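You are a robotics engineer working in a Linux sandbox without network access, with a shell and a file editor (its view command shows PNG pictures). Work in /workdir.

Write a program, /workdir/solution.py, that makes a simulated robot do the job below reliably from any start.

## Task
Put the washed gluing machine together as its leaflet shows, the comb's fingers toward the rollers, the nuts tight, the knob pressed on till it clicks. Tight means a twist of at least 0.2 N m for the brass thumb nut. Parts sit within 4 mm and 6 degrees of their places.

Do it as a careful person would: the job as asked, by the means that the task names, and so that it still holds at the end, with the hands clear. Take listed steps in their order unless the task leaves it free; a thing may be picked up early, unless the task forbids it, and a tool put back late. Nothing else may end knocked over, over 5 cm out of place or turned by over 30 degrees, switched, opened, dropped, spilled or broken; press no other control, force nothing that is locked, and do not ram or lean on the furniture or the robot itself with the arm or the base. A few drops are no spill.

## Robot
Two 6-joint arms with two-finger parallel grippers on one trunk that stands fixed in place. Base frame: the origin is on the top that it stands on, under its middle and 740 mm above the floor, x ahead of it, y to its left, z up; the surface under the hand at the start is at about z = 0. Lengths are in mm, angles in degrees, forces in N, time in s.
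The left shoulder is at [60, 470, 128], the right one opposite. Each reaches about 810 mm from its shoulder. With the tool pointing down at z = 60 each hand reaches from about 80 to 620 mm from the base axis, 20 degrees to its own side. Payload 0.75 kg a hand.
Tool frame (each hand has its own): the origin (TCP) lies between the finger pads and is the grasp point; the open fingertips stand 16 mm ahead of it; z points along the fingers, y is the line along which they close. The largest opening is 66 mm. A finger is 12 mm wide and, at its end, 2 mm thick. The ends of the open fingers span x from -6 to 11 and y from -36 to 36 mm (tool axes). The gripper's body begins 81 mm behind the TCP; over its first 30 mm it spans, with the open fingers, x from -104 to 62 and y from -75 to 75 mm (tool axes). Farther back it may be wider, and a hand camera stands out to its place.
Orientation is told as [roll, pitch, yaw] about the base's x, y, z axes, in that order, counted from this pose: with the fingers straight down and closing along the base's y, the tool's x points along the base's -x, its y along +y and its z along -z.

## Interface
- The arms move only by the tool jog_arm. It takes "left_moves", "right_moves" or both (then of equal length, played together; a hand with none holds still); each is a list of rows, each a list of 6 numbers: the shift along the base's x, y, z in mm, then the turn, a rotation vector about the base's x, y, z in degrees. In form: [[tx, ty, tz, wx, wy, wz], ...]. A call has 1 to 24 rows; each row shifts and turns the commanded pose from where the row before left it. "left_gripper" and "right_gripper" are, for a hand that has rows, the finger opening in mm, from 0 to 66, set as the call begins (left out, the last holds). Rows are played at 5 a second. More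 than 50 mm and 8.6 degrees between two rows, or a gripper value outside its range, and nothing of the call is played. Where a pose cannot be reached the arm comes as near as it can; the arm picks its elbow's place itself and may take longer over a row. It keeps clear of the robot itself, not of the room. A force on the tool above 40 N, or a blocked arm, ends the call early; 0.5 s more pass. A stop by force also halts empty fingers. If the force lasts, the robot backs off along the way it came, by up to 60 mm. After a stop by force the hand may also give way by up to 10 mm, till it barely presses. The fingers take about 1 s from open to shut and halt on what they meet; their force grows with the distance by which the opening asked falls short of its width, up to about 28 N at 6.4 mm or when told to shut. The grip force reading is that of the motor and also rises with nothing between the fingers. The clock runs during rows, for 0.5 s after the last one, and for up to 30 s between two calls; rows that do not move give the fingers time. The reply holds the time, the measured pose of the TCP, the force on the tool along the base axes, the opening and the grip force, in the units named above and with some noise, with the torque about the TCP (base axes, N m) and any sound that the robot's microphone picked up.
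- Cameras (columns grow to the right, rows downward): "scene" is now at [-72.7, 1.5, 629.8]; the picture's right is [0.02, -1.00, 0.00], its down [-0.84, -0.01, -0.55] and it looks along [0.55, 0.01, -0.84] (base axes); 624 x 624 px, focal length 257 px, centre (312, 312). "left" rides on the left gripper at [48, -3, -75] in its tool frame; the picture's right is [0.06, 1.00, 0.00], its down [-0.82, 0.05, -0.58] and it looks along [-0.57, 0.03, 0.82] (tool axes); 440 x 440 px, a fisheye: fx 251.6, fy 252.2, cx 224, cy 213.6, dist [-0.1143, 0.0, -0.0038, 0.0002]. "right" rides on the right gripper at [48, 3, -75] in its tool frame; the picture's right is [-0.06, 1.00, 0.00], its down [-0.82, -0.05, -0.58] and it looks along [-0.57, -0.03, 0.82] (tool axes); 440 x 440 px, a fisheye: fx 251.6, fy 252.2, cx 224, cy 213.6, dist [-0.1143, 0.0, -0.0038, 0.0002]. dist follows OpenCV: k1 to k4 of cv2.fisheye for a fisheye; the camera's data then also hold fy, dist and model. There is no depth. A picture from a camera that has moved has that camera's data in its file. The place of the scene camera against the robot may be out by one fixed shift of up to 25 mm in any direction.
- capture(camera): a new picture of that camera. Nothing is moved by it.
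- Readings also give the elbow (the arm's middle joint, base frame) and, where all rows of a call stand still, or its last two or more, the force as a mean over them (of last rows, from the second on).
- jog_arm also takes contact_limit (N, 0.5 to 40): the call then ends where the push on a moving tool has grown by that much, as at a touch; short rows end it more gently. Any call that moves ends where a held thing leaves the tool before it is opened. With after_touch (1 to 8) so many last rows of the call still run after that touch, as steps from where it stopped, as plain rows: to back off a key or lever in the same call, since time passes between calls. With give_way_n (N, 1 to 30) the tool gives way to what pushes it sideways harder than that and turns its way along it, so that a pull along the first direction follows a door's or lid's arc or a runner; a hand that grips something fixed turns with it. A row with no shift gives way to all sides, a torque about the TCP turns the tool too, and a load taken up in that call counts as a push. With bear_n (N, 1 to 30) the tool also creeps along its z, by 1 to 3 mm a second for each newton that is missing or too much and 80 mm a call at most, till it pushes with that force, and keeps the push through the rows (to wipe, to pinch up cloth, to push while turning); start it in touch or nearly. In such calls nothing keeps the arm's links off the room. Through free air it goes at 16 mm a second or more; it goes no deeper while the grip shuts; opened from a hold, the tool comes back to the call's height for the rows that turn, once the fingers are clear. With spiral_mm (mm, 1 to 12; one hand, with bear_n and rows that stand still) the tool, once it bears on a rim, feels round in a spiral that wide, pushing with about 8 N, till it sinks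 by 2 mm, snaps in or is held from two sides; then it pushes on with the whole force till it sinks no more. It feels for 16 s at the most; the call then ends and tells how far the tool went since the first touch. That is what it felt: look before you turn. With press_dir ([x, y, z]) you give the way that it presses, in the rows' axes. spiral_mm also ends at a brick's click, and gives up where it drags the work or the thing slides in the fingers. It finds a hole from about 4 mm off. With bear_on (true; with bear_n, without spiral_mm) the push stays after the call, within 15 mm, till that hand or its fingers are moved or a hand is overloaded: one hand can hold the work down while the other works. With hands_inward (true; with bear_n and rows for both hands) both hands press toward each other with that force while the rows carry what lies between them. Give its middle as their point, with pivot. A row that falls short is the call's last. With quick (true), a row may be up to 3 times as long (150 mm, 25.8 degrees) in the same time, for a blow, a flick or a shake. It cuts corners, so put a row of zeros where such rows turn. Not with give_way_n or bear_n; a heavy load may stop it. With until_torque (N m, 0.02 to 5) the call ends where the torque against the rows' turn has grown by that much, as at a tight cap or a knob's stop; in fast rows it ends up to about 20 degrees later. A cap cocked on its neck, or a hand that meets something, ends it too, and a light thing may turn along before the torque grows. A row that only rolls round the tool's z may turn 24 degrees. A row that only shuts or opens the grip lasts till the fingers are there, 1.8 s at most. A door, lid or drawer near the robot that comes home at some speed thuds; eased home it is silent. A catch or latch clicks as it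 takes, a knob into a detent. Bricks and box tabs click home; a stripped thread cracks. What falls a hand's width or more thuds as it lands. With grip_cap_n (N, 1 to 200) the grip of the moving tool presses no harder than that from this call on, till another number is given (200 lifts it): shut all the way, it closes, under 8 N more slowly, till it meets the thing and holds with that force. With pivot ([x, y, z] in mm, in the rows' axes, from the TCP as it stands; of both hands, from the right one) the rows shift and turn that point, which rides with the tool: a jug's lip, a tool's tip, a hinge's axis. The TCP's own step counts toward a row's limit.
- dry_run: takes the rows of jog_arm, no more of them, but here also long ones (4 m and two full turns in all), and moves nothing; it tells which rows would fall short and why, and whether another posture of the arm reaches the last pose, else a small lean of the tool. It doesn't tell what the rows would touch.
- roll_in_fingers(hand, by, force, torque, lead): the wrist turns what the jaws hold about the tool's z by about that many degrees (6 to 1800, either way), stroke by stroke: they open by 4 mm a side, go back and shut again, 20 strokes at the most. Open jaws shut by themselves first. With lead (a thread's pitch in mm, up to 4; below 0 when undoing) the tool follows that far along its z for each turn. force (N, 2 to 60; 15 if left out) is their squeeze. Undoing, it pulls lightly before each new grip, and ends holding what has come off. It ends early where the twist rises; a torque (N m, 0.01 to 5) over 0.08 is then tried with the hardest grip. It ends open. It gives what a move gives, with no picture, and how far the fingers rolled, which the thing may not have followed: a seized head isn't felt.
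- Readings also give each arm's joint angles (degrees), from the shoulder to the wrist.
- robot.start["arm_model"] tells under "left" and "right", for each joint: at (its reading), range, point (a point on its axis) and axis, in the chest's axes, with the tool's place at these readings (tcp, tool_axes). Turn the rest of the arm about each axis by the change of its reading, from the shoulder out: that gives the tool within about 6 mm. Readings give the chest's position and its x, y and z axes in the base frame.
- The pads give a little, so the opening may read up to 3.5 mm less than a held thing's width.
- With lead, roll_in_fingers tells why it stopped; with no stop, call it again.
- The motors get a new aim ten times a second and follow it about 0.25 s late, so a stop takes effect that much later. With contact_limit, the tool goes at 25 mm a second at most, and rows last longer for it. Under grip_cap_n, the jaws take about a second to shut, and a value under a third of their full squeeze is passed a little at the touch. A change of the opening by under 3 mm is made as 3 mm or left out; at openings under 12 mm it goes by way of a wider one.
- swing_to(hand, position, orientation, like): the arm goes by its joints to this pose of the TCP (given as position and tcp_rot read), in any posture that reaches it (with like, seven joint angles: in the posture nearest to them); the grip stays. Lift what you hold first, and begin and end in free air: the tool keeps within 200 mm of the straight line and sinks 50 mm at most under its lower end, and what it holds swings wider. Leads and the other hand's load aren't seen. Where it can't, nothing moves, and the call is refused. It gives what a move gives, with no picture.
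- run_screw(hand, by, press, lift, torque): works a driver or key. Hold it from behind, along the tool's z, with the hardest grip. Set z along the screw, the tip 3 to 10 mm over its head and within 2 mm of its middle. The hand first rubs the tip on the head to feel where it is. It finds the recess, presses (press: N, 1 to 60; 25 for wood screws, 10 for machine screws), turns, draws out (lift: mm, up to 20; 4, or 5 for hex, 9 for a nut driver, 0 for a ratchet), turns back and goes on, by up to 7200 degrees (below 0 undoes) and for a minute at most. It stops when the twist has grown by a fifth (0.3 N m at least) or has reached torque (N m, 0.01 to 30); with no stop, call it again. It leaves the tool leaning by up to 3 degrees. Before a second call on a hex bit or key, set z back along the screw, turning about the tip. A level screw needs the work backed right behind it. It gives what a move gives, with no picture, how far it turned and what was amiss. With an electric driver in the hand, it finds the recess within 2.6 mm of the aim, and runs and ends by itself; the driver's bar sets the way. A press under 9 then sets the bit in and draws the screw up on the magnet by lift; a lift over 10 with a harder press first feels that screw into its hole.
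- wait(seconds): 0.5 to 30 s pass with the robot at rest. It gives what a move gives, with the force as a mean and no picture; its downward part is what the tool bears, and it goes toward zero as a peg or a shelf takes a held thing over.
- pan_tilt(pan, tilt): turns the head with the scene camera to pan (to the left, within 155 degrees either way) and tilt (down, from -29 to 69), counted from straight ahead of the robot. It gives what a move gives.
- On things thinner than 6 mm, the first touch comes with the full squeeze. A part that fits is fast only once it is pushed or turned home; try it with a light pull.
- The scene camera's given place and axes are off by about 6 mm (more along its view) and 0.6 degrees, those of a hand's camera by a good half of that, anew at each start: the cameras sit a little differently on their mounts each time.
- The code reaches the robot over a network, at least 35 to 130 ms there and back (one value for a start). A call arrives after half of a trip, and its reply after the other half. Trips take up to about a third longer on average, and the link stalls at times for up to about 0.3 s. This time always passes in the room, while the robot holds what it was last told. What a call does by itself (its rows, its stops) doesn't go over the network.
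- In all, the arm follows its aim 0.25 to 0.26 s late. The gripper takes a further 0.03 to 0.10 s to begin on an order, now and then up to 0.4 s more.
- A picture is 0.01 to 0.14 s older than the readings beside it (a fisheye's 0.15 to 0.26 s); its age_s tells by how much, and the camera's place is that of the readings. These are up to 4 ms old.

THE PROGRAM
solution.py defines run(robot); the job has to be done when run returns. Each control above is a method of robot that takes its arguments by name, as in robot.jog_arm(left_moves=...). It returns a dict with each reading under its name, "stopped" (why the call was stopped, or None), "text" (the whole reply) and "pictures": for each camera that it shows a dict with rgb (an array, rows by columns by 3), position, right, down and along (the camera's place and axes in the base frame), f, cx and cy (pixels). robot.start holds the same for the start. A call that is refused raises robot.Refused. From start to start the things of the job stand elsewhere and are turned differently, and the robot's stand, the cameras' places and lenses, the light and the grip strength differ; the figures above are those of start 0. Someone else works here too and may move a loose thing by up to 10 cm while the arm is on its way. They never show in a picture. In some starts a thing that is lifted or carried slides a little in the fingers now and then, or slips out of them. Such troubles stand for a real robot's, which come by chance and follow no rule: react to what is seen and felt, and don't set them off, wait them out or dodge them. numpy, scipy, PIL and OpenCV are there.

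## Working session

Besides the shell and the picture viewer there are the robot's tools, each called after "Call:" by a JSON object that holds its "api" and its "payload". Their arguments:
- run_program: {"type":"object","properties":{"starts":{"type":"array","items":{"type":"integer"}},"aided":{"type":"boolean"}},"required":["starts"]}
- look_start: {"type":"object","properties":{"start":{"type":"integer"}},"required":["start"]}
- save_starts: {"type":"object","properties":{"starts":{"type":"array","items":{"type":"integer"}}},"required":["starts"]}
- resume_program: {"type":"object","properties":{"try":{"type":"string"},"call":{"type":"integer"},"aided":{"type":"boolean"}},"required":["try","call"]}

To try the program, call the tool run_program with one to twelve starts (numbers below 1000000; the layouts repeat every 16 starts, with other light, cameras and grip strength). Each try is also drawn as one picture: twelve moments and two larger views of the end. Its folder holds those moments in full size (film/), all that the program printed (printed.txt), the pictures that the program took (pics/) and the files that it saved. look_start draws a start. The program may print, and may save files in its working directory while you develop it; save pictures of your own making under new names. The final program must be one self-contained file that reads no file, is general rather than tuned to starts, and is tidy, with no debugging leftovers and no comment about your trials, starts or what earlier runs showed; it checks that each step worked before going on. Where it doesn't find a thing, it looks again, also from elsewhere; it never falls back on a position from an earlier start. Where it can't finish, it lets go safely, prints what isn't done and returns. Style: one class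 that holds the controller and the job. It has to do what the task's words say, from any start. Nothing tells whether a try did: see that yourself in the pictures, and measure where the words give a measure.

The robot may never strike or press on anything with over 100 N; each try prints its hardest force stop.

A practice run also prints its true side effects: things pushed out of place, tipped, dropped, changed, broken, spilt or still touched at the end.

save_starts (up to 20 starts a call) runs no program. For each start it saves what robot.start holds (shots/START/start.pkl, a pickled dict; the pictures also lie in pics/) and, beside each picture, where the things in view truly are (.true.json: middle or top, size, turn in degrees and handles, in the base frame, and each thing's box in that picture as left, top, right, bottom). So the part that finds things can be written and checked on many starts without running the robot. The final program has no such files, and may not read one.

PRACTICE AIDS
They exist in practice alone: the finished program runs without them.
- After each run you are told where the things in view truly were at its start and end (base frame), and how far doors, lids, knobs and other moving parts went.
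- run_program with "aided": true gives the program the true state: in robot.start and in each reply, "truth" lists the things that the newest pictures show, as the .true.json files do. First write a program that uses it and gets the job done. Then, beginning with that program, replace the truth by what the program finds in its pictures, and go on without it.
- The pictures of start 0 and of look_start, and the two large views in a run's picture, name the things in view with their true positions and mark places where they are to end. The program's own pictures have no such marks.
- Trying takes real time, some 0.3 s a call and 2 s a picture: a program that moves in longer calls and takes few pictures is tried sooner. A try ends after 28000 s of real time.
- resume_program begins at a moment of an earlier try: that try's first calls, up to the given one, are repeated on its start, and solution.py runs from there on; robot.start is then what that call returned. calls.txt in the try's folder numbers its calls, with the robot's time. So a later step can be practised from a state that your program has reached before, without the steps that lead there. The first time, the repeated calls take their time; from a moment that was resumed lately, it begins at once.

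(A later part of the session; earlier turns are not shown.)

View /tmp/a.png

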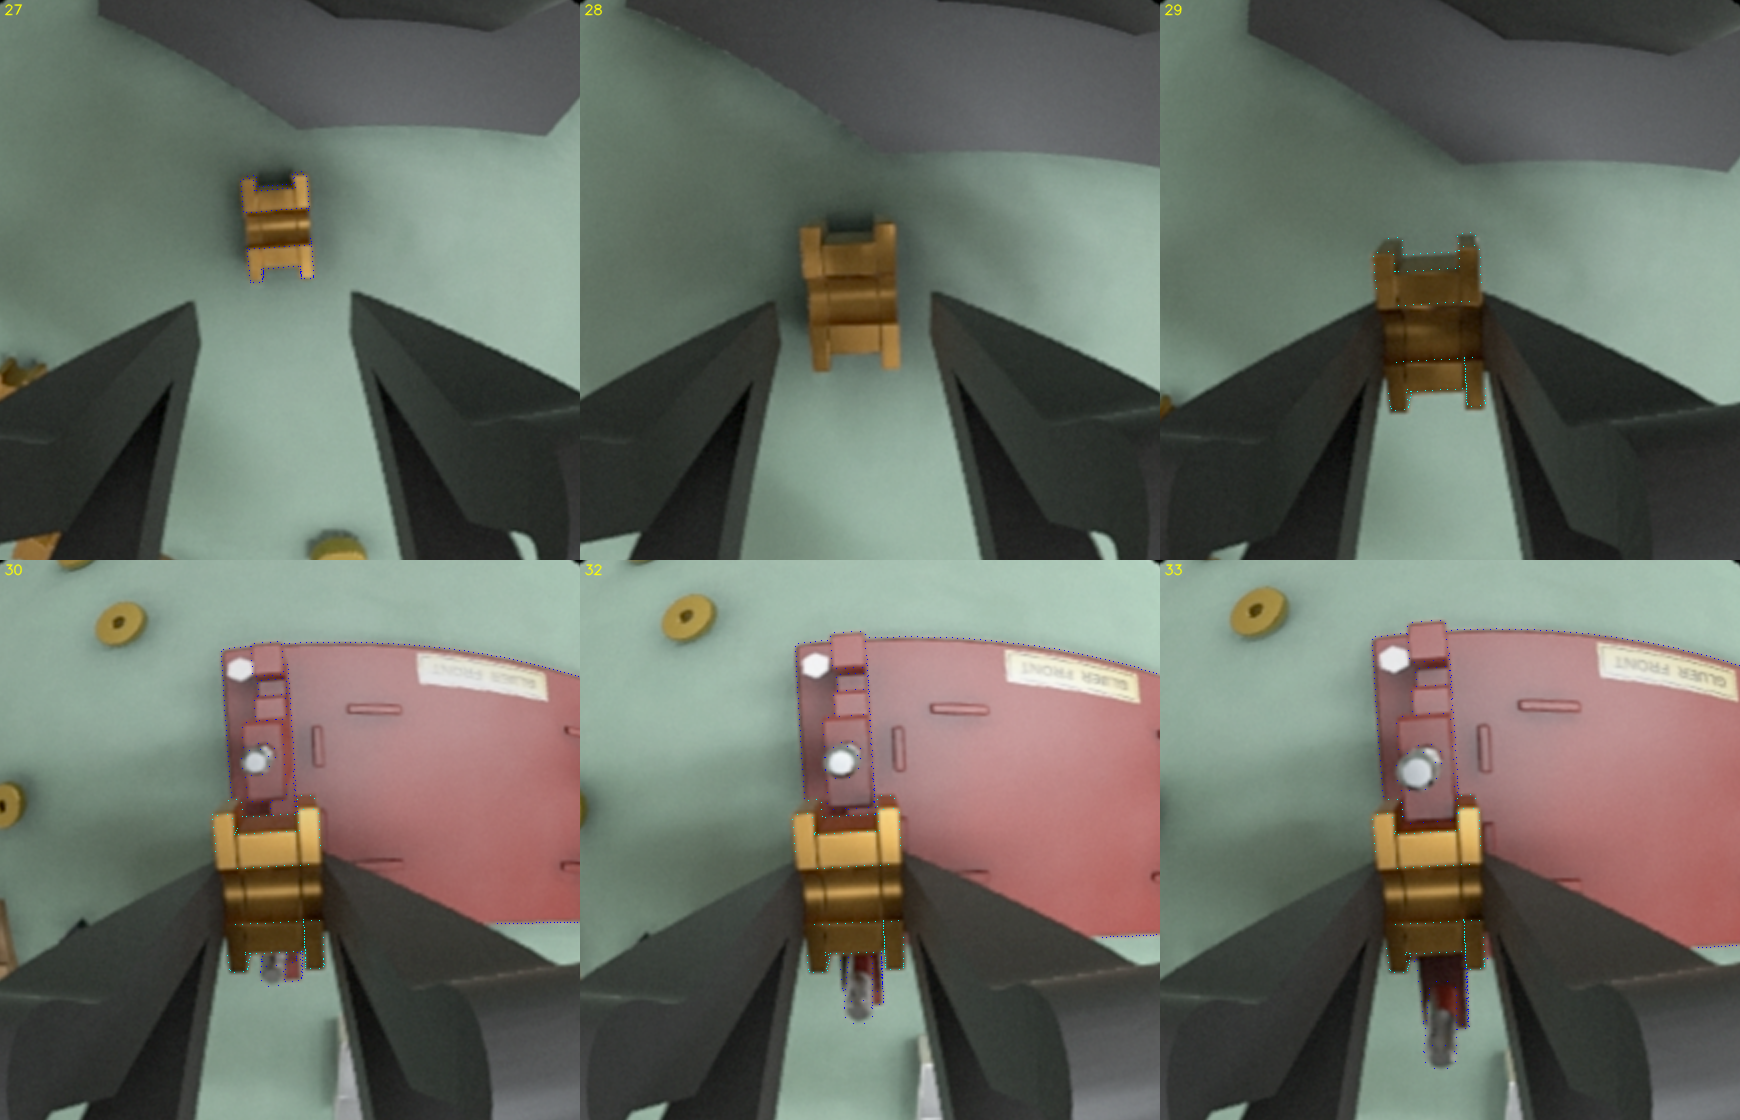

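```bash
cd /workdir; ls -la . src dev cache; wc -l src/*; cat dev/build.sh; cat src/10_geometry.py src/20_models.py
```

```text
.:
total 108
drwxr-xr-x  9 agent agent  4096 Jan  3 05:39 .
drwxr-xr-x 22 root  root   4096 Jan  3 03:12 ..
drwxr-xr-x  2 agent agent  4096 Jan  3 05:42 cache
drwxr-xr-x  3 agent agent  4096 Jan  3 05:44 dev
drwxr-xr-x  2 agent agent  4096 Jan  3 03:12 pics
drwxr-xr-x 42 agent agent  4096 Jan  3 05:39 runs
drwxr-xr-x 39 agent agent  4096 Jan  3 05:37 shots
-rw-r--r--  1 agent agent 65962 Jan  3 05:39 solution.py
drwxr-xr-x  2 agent agent  4096 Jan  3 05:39 src
drwxr-xr-x  3 agent agent  4096 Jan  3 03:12 start0

cache:
total 4056
drwxr-xr-x 2 agent agent    4096 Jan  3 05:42 .
drwxr-xr-x 9 agent agent    4096 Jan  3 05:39 ..
-rw-r--r-- 1 agent agent 1032741 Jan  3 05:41 19.pkl
-rw-r--r-- 1 agent agent 1032756 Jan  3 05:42 22.pkl
-rw-r--r-- 1 agent agent 1034059 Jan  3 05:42 23.pkl
-rw-r--r-- 1 agent agent 1032756 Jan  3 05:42 28.pkl

dev:
total 64216
drwxr-xr-x 3 agent agent     4096 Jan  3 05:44 .
drwxr-xr-x 9 agent agent     4096 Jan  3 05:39 ..
drwxr-xr-x 2 agent agent     4096 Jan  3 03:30 __pycache__
-rw-r--r-- 1 agent agent     1743 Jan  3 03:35 ba.py
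-rw-r--r-- 1 agent agent     2275 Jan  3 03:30 bot.py
-rwxr-xr-x 1 agent agent      323 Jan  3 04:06 build.sh
-rw-r--r-- 1 agent agent     1493 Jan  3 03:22 cam.py
-rw-r--r-- 1 agent agent    60378 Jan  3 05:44 core.py
-rw-r--r-- 1 agent agent     1682 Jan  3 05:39 e_ins.py
-rw-r--r-- 1 agent agent      319 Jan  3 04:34 e_survey.py
-rw-r--r-- 1 agent agent     8040 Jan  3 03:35 eng.py
-rw-r--r-- 1 agent agent     3190 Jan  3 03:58 fit_finger.py
-rw-r--r-- 1 agent agent     1773 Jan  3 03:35 fit_frame.py
-rw-r--r-- 1 agent agent     2275 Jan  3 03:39 fit_kin.py
-rw-r--r-- 1 agent agent     2776 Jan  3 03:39 fit_parts.py
-rw-r--r-- 1 agent agent     3812 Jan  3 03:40 fit_parts2.py
-rw-r--r-- 1 agent agent     1673 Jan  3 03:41 fit_parts3.py
-rw-r--r-- 1 agent agent 31094466 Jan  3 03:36 frame4.pkl
-rw-r--r-- 1 agent agent     3999 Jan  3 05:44 harness.py
-rw-r--r-- 1 agent agent     2233 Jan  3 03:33 init_frame.py
-rw-r--r-- 1 agent agent     1843 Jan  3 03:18 kin.py
-rw-r--r-- 1 agent agent     1657 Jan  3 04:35 lib.py
-rw-r--r-- 1 agent agent      837 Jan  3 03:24 mont.py
-rw-r--r-- 1 agent agent      911 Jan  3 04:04 t1.py
-rw-r--r-- 1 agent agent      650 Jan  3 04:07 t2.py
-rw-r--r-- 1 agent agent      661 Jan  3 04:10 t3.py
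-rw-r--r-- 1 agent agent      230 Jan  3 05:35 t_31.py
-rw-r--r-- 1 agent agent     1851 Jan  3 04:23 t_col.py
-rw-r--r-- 1 agent agent      825 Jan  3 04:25 t_det.py
-rw-r--r-- 1 agent agent      749 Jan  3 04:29 t_det2.py
-rw-r--r-- 1 agent agent      772 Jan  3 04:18 t_knob.py
-rw-r--r-- 1 agent agent      256 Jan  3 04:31 t_lab.py
-rw-r--r-- 1 agent agent     1254 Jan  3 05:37 t_light.py
-rw-r--r-- 1 agent agent      257 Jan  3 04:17 t_pics.py
-rw-r--r-- 1 agent agent      770 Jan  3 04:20 t_plan.py
-rw-r--r-- 1 agent agent      915 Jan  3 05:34 t_s11.py
-rw-r--r-- 1 agent agent     1232 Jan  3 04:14 t_way.py
-rw-r--r-- 1 agent agent      845 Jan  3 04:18 t_way2.py
-rw-r--r-- 1 agent agent      696 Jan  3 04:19 t_way3.py
-rw-r--r-- 1 agent agent      820 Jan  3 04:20 truth.py
-rw-r--r-- 1 agent agent      818 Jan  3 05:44 v.py
-rw-r--r-- 1 agent agent 34432798 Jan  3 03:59 views4.pkl

src:
total 84
drwxr-xr-x 2 agent agent  4096 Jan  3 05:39 .
drwxr-xr-x 9 agent agent  4096 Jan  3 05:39 ..
-rw-r--r-- 1 agent agent 10619 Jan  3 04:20 10_geometry.py
-rw-r--r-- 1 agent agent  4932 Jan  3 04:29 20_models.py
-rw-r--r-- 1 agent agent 13162 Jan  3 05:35 30_vision.py
-rw-r--r-- 1 agent agent  5910 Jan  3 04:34 35_detect.py
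-rw-r--r-- 1 agent agent  2959 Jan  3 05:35 40_table.py
-rw-r--r-- 1 agent agent  3587 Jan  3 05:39 45_plan.py
-rw-r--r-- 1 agent agent 16534 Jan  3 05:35 50_control.py
-rw-r--r-- 1 agent agent  2675 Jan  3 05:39 60_handle.py
  260 src/10_geometry.py
   86 src/20_models.py
  270 src/30_vision.py
  108 src/35_detect.py
   59 src/40_table.py
   81 src/45_plan.py
  300 src/50_control.py
   50 src/60_handle.py
 1214 total
#!/bin/bash
# build.sh exp.py : solution.py = sources + dev harness + experiment ; no argument: the final program
cd /workdir
if [ -z "$1" ]; then cat src/[0-9]*.py > solution.py; else cat src/[0-9]*.py dev/harness.py dev/$1 > solution.py; fi
python -c "import ast;ast.parse(open('solution.py').read())"; wc -l solution.py
"""Put the gluing machine together with two soft arms and their cameras.

Lengths are in mm and angles in degrees.  Poses are 4 x 4 matrices; "world" is the robot's base
frame, "machine" has its origin on the table under the middle slots, x to the rear, y to the left.
"""
import functools
import itertools
import math
from types import SimpleNamespace as Record

import cv2
import numpy as np
from scipy.spatial.transform import Rotation

AXES = np.eye(3)


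# ---------------------------------------------------------------------------------- poses

def rigid(rotation, at=(0, 0, 0)):
    matrix = np.eye(4)
    matrix[:3, :3], matrix[:3, 3] = rotation, at
    return matrix


def spin(axis, angle):
    """Rotation matrix about the x (0), y (1) or z (2) axis."""
    c, s = math.cos(math.radians(angle)), math.sin(math.radians(angle))
    return np.array((((1, 0, 0), (0, c, -s), (0, s, c)), ((c, 0, s), (0, 1, 0), (-s, 0, c)),
                     ((c, -s, 0), (s, c, 0), (0, 0, 1)))[axis])


def pose(x=0, y=0, z=0, roll=0, pitch=0, yaw=0):
    return rigid(spin(2, yaw) @ spin(1, pitch) @ spin(0, roll), (x, y, z))


def inverse(matrix):
    return rigid(matrix[:3, :3].T, -matrix[:3, 3] @ matrix[:3, :3])


def carry(matrix, points):
    return points @ matrix[:3, :3].T + matrix[:3, 3]


def twist(step):
    """The pose made of a shift and a rotation vector."""
    return rigid(Rotation.from_rotvec(step[3:], degrees=True).as_matrix(), step[:3])


def between(first, second):
    """Shift and rotation vector, in the outer axes, that lead from one pose to another."""
    turn = Rotation.from_matrix(second[:3, :3] @ first[:3, :3].T).as_rotvec(degrees=True)
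    return np.r_[second[:3, 3] - first[:3, 3], turn]


def moved(matrix, step):
    """The pose shifted, and turned about its own origin, in the outer axes."""
    return rigid(twist(step)[:3, :3] @ matrix[:3, :3], matrix[:3, 3] + step[:3])


def lifted(matrix, height):
    return rigid(matrix[:3, :3], matrix[:3, 3] + (0, 0, height))


def norm(vector):
    return np.linalg.norm(vector, axis=-1)


def unit(vector):
    return vector / norm(vector)[..., None]


def spread(sigmas, rotation=AXES):
    """Covariance of a small pose change whose deviations are given along the rotation's axes."""
    both = np.kron(np.eye(2), rotation)
    return both @ np.diag(np.square(sigmas)) @ both.T


# ---------------------------------------------------------------------------------- the arms

SHOULDERS = {"left": np.array((60., 470, 128)), "right": np.array((60., -470, 128))}
UPPER_ARM, FOREARM, HAND = 305.94, 300.0, 199.8
JOINT_RANGE = np.array(((-135, -62, 14, -100, 14, -168), (135, 78, 150, 100, 121, 168)))
FRICTION = np.array((0.28, 0.55, 0.42, 0.12, 0.15, 0.28))  # how far each joint trails its aim
TIP = np.array((3.9, 0, 15.2))  # middle of the fingertips, tool axes
DOWN = pose(pitch=180)


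def limbs(hand, q):
    """Elbow, wrist and tool pose at these joint angles."""
    upper = spin(2, q[0]) @ spin(1, q[1])
    fore = upper @ spin(1, q[2])
    elbow = SHOULDERS[hand] + UPPER_ARM * upper[:, 2]
    wrist = elbow + FOREARM * fore[:, 2]
    rotation = fore @ spin(2, q[3]) @ spin(1, q[4]) @ spin(2, q[5])
    return elbow, wrist, rigid(rotation, wrist + HAND * rotation[:, 2])


def forward(hand, q):
    return limbs(hand, q)[2]


def joints(hand, tool):
    """Elbow-up joint angles for a tool pose; out of reach, those of the stretched arm."""
    x, y, z = tool[:3, 3] - HAND * tool[:3, 2] - SHOULDERS[hand]
    cosine = (x * x + y * y + z * z - UPPER_ARM ** 2 - FOREARM ** 2) / (2 * UPPER_ARM * FOREARM)
    bend = math.acos(min(max(cosine, -1), 1))
    lean = math.atan2(math.hypot(x, y), z) - math.atan2(
        FOREARM * math.sin(bend), UPPER_ARM + FOREARM * math.cos(bend))
    arm = np.degrees((math.atan2(y, x), lean, bend))
    m = (spin(2, arm[0]) @ spin(1, arm[1] + arm[2])).T @ tool[:3, :3]
    return np.r_[arm, np.degrees((math.atan2(m[1, 2], m[0, 2]), math.acos(min(m[2, 2], 1)),
                                  math.atan2(m[2, 1], -m[2, 0])))]


def in_range(q):
    return bool(np.all((q > JOINT_RANGE[0]) & (q < JOINT_RANGE[1])))


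def flexed(q, errors):
    """True joint angles from the motors' readings: offsets plus give under the hand's weight."""
    a, b, c, d = np.radians((q[1], q[1] + q[2], q[3], q[4]))
    weight = (0, math.sin(a) + math.sin(b), math.sin(b), -math.sin(b) * math.sin(c) * math.sin(d),
              math.sin(b) * math.cos(c) * math.cos(d) + math.cos(b) * math.sin(d), 0)
    return q + errors[:6] + errors[6:12] * weight


def finger_section(z, gap):
    """Corners of one finger's cross-section at this z of the tool."""
    back = TIP[2] - z
    near = np.interp(back, (0, 59, 67), (8.7, 20.5, 31.5))
    inner, outer = gap / 2 + 0.1 * back, gap / 2 + min(2.1 + 0.44 * back, 28)
    far = max(-1 - 0.366 * back, -28)
    return np.array(((far, inner, z), (near, inner, z), (near, outer, z), (far, outer, z)))


def grid(*spans, step):
    """Points on the surface of a box."""
    ticks = [np.linspace(a, b, int((b - a) / step) + 2) for a, b in spans]
    points = np.stack(np.meshgrid(*ticks), -1).reshape(-1, len(spans))
    return points[(np.abs(points[..., None] - np.array(spans)) < 1e-6).any((1, 2))]


HAND_BODY = np.vstack([grid(*box, step=7) for box in (
    ((-24, 26), (-76, 76), (-116, -81)), ((-105, -56), (-23, 23), (-138, -96)),
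    ((26, 62), (-12, 12), (-98, -75)))] + [grid((-40, 40), (-35, 35), (-235, -116), step=14)])


@functools.lru_cache(None)
def hand_points(gap):
    """Points all over the gripper, in tool axes."""
    points = [HAND_BODY]
    for z in np.r_[TIP[2] + 0.5, 13:-12:-4, -12:-82:-7]:
        (x0, y0, _), _, (x1, y1, _), _ = finger_section(z, gap)
        ring = grid((x0, x1), (y0, y1), step=3.5 if z > -12 else 6)
        points += [np.c_[ring * (1, side), np.full(len(ring), z)] for side in (1, -1)]
    return np.vstack(points)


# ---------------------------------------------------------------------------------- shapes

def across(axis):
    return [a for a in range(3) if a != axis]


def circle(rod, level, count):
    """Points and tangents on a rod's rim; a rod is (axis, a, b, low, high, radius)."""
    axis, a, b, _, _, radius = rod
    u, v = AXES[across(axis)]
    turn = (np.arange(count)[:, None] + 0.5) * 2 * np.pi / count
    return ((a + radius * np.cos(turn)) * u + (b + radius * np.sin(turn)) * v + level * AXES[axis],
            np.cos(turn) * v - np.sin(turn) * u)


def line(start, end, step):
    count = max(round(norm(end - start) / step), 1)
    return (start + np.outer((np.arange(count) + 0.5) / count, end - start),
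            np.tile(unit(end - start), (count, 1)))


def inside(shape, points):
    def within(rod):
        axis, a, b, low, high, radius = rod
        return ((norm(points[:, across(axis)] - (a, b)) < radius)
                & (points[:, axis] > low) & (points[:, axis] < high))

    solid = ((points[:, None] > shape.boxes[..., 0])
             & (points[:, None] < shape.boxes[..., 1])).all(2).any(1)
    for rod in shape.rods:
        solid |= within(rod)
    for rod in shape.holes:
        solid &= ~within(rod)
    return solid


def make_shape(boxes=(), rods=(), holes=(), lines=(), step=1.5):
    """A solid of boxes and rods less bored holes, with its sharp edges and its convex pieces."""
    def ordered(rod):
        return (*rod[:3], *sorted(rod[3:5]), rod[5])

    def chunks(low, high):
        ticks = np.linspace(low, high, int((high - low) / 45) + 2)
        return list(zip(ticks, ticks[1:]))

    shape = Record(boxes=np.sort(np.reshape(boxes, (-1, 3, 2)).astype(float)), step=step, pieces=[],
                   rods=[ordered(rod) for rod in rods], holes=[ordered(rod) for rod in holes])
    edges = [line(np.array(a, float), np.array(b, float), step) for a, b in lines]
    for box in shape.boxes:
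        corners = np.array(list(itertools.product(*box)))
        edges += [line(a, b, step) for a, b in itertools.combinations(corners, 2)
                  if np.count_nonzero(a != b) == 1]
        shape.pieces += [np.array(list(itertools.product(*spans)))
                         for spans in itertools.product(*(chunks(*span) for span in box))]
    for rod in shape.rods + shape.holes:
        edges += [circle(rod, end, max(round(6.3 * rod[5] / step), 8)) for end in rod[3:5]]
    for rod in shape.rods:
        shape.pieces += [np.vstack([circle(rod, end, 16)[0] for end in ends])
                         for ends in chunks(*rod[3:5])]
    points, tangents = map(np.vstack, zip(*edges))
    u = unit(np.cross(tangents, (0.53, 0.31, 0.79)))
    v = np.cross(tangents, u)
    filled = sum(inside(shape, points + 0.25 * (math.cos(t) * u + math.sin(t) * v)).astype(int)
                 for t in np.arange(16) * np.pi / 8)
    sharp = (filled % 16 > 0) & (np.abs(filled - 8) > 1)
    shape.points, shape.tangents = points[sharp], tangents[sharp]
    return shape


def outline(shape, eye):
    """Edge points and tangents of a shape, with the rods' contours as seen from the eye."""
    edges = [(shape.points, shape.tangents)]
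    for axis, a, b, low, high, radius in shape.rods:
        u, v = AXES[across(axis)]
        da, db = eye @ u - a, eye @ v - b
        for side in (1, -1):
            turn = math.atan2(db, da) + side * math.acos(min(radius / math.hypot(da, db), 1))
            foot = (a + radius * math.cos(turn)) * u + (b + radius * math.sin(turn)) * v
            edges.append(line(foot + low * AXES[axis], foot + high * AXES[axis], shape.step))
    return map(np.vstack, zip(*edges))


def hidden(shape, eye, points, shrink=0.15):
    """Which points the shape hides from the eye."""
    ray = points - eye
    ray[np.abs(ray) < 1e-9] = 1e-9
    mask = np.zeros(len(points), bool)
    for box in shape.boxes:
        near, far = (box[:, 0] + shrink - eye) / ray, (box[:, 1] - shrink - eye) / ray
        enter, leave = np.minimum(near, far).max(1), np.maximum(near, far).min(1)
        mask |= (enter < leave) & (enter < 1) & (leave > 0)
    for axis, a, b, low, high, radius in shape.rods:
        flat, offset = ray[:, across(axis)], eye[across(axis)] - (a, b)
        square, mixed = (flat * flat).sum(1), flat @ offset
        root = np.sqrt(np.maximum(mixed ** 2 - square * (offset @ offset - (radius - shrink) ** 2), 0))
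        near, far = (np.array([[low + shrink], [high - shrink]]) - eye[axis]) / ray[:, axis]
        enter = np.maximum((-mixed - root) / square, np.minimum(near, far))
        leave = np.minimum((root - mixed) / square, np.maximum(near, far))
        mask |= (enter < leave) & (enter < 1) & (leave > 0)
    return mask


# ---------------------------------------------------------------------------------- the machine

SIDES = (1, -1)
PLATE = ((-62, -49.6, 72.3), (-49.6, -42.4, 54.3), (-42.4, -33.8, 72.3), (-33.8, -12.6, 109.6),
         (-12.6, 12.6, 34.3), (12.6, 33.8, 109.6), (33.8, 37.4, 72.3), (37.4, 46.5, 46.3),
         (46.5, 62, 72.3))  # a side plate's columns: from x, to x, top
FRAME = make_shape(
    [(-71.7, 71.7, -124.7, 124.7, 0, 7.3)]
    + [(a, b, 95 * side, 105 * side, 7.3, top) for side in SIDES for a, b, top in PLATE],
    [(2, x, 100 * side, 109.6, 132, 3) for side in SIDES for x in (-25, 25)], step=2.5)



def make_kind(name, colour, count, shape, plan, rests, grips, flips=(), axis=None, play=(1.5, 1, 1), trim=None):
    """A sort of part.  Its own axes are those of the machine when it is in place.

    The plan is its rough width and length from above.  A rest is its height, roll and pitch when it
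    lies about, and the play is how far these may be off.  A grip is the point between the fingertips,
    the direction in which they close, and the width.  Flips, and turns about the axis, leave the
    part as it was.
    """
    turns = [np.eye(4)]
    if axis is not None:
        turns = [rigid(spin(axis, angle)) for angle in range(0, 360, 15)]
    for flip in flips:
        turns += [rigid(spin(flip, 180)) @ turn for turn in turns]
    cloud = np.unique(np.vstack(shape.pieces + [shape.points[::4]]).round(1), axis=0)
    coats = [(colour, shape.pieces)]
    if trim:
        thin = [np.sort(np.ptp(piece, axis=0))[1] < 17 and np.abs(piece[:, 1]).max() < trim[1] for piece in shape.pieces]
        coats = [(tint, [piece for piece, flag in zip(shape.pieces, thin) if flag == wanted])
                 for tint, wanted in ((colour, False), (trim[0], True))]
    return Record(name=name, coats=coats, count=count, shape=shape, plan=plan, grips=grips, axis=axis,
                  rests=[pose(0, 0, *rest) for rest in rests], play=play, turns=turns, cloud=cloud, holds=None)


def block(half, grooves):
    """A bearing or a spacer: a core between two flanges, grooved for the shafts."""
    return make_shape(
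        [(-12, 12, -5.85, 5.85, -half, half)] + [(-16, 16, 5.85 * s, 9.5 * s, -half, half) for s in SIDES],
        holes=[(1, 0, half * end, -9.5, 9.5, 5.6) for end in grooves],
        lines=[((5.6 * s, -9.5, half * end), (5.6 * s, 9.5, half * end)) for s in SIDES for end in grooves])


def roller(body, shaft, collars, right_end=-112):
    return make_shape(rods=[(1, 0, 0, -70, 70, body), (1, 0, 0, right_end, -70, shaft), (1, 0, 0, 70, 112, shaft)]
                      + [(1, 0, 0, *collar) for collar in collars], step=2)


X, Y, Z = AXES
BEARING = make_kind(
    "bearing", "yellow", 4, block(8, (1,)), (28, 22), [(8, 0, 0), (8, 180, 0)],
    [((0, 0, 0), Y, 19), ((0, 0, -2.6), Y, 19)], (2,))
SPACER = make_kind(
    "spacer", "pale", 2, block(21, SIDES), (30, 24), [(21, 0, 0)], [((0, 0, 9), Y, 19)], (0, 2))
CAP = make_kind(
    "cap bar", "black", 2, make_shape([(-35, 35, -9, 9, -6, 6)], holes=[(2, 25 * s, 0, -6, 6, 4) for s in SIDES]),
    (70, 18), [(6, 0, 0)], [((0, 0, -1), Y, 18)], (0, 2))
NUT = make_kind(
    "nut", "yellow", 4,
    make_shape(rods=[(2, 0, 0, -3.5, 6.5, 13), (2, 0, 0, -6.5, -3.5, 7)], holes=[(2, 0, 0, -6.5, 6.5, 3.7)]),
    (24, 24), [(6.5, 0, 0)], [((0, 0, -1.5), Y, 26)], axis=2)
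PAN = make_kind(
    "pan", "pale", 1,
    make_shape([(-34, 34, -80, 80, -14, -12)] + [(32 * s, 34 * s, -80, 80, -14, 14) for s in SIDES]
               + [(-34, 34, 78 * s, 80 * s, -14, 14) for s in SIDES], step=2.5),
    (70, 160), [(14, 0, 0)], [((33, 0, 0), X, 2)], (2,))
BRASS = make_kind(
    "brass roller", "yellow", 1, roller(26, 5, ((86, 90, 8.2), (-90, -86, 8.2), (-114, -112, 8.2)), -128),
    (52, 140), [(38, 0, 0)], [((0, 0, -3), X, 52)], axis=1, play=(5, 2, 1), trim=("shaft", 200))
RUBBER = make_kind(
    "rubber roller", "black", 1, roller(16, 5, ((86, 90, 8.2), (-90, -86, 8.2))),
    (32, 140), [(28, 0, 0)], [((0, 0, -3), X, 32)], (2,), axis=1, play=(5, 2, 1), trim=("shaft", 200))
STEEL = make_kind(
    "steel roller", "mirror", 1, roller(15, 4, ((90.3, 94.2, 7.3), (-94.2, -90.3, 7.3))),
    (30, 140), [(27, 0, 0)], [((0, 0, -3), X, 30)], (2,), axis=1, play=(5, 2, 1), trim=("shaft", 200))
COMB = make_kind(
    "comb", "mirror", 1,
    make_shape([(-2.65, 2.65, -111, 111, -11, 11)] + [(-6.3, 6.3, 90.2 * s, 93.5 * s, -11, 11) for s in SIDES]
               + [(2.65, 25, y - 3, y + 3, 1, 3) for y in (-54, -27, 27, 54)], step=2),
    (5, 222), [(13, 0, 0), (24, 0, 0), (10, 0, -90), (18, 0, 50), (18, 0, 130)], [((0, 0, -2), X, 5.3)], play=(6, 3, 10), trim=("blade", 80))
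KNOB = make_kind(
    "knob", "black", 1, make_shape(rods=[(1, 0, 0, -14.5, 14.5, 20.5)], holes=[(1, 0, 0, 0, 14.5, 5.2)]),
    (40, 30), [(29, 0, 0)], [((0, 0, 0), X, 41)], axis=1, play=(3, 3, 1))
KINDS = (BRASS, RUBBER, STEEL, PAN, COMB, KNOB, CAP, SPACER, BEARING, NUT)
```

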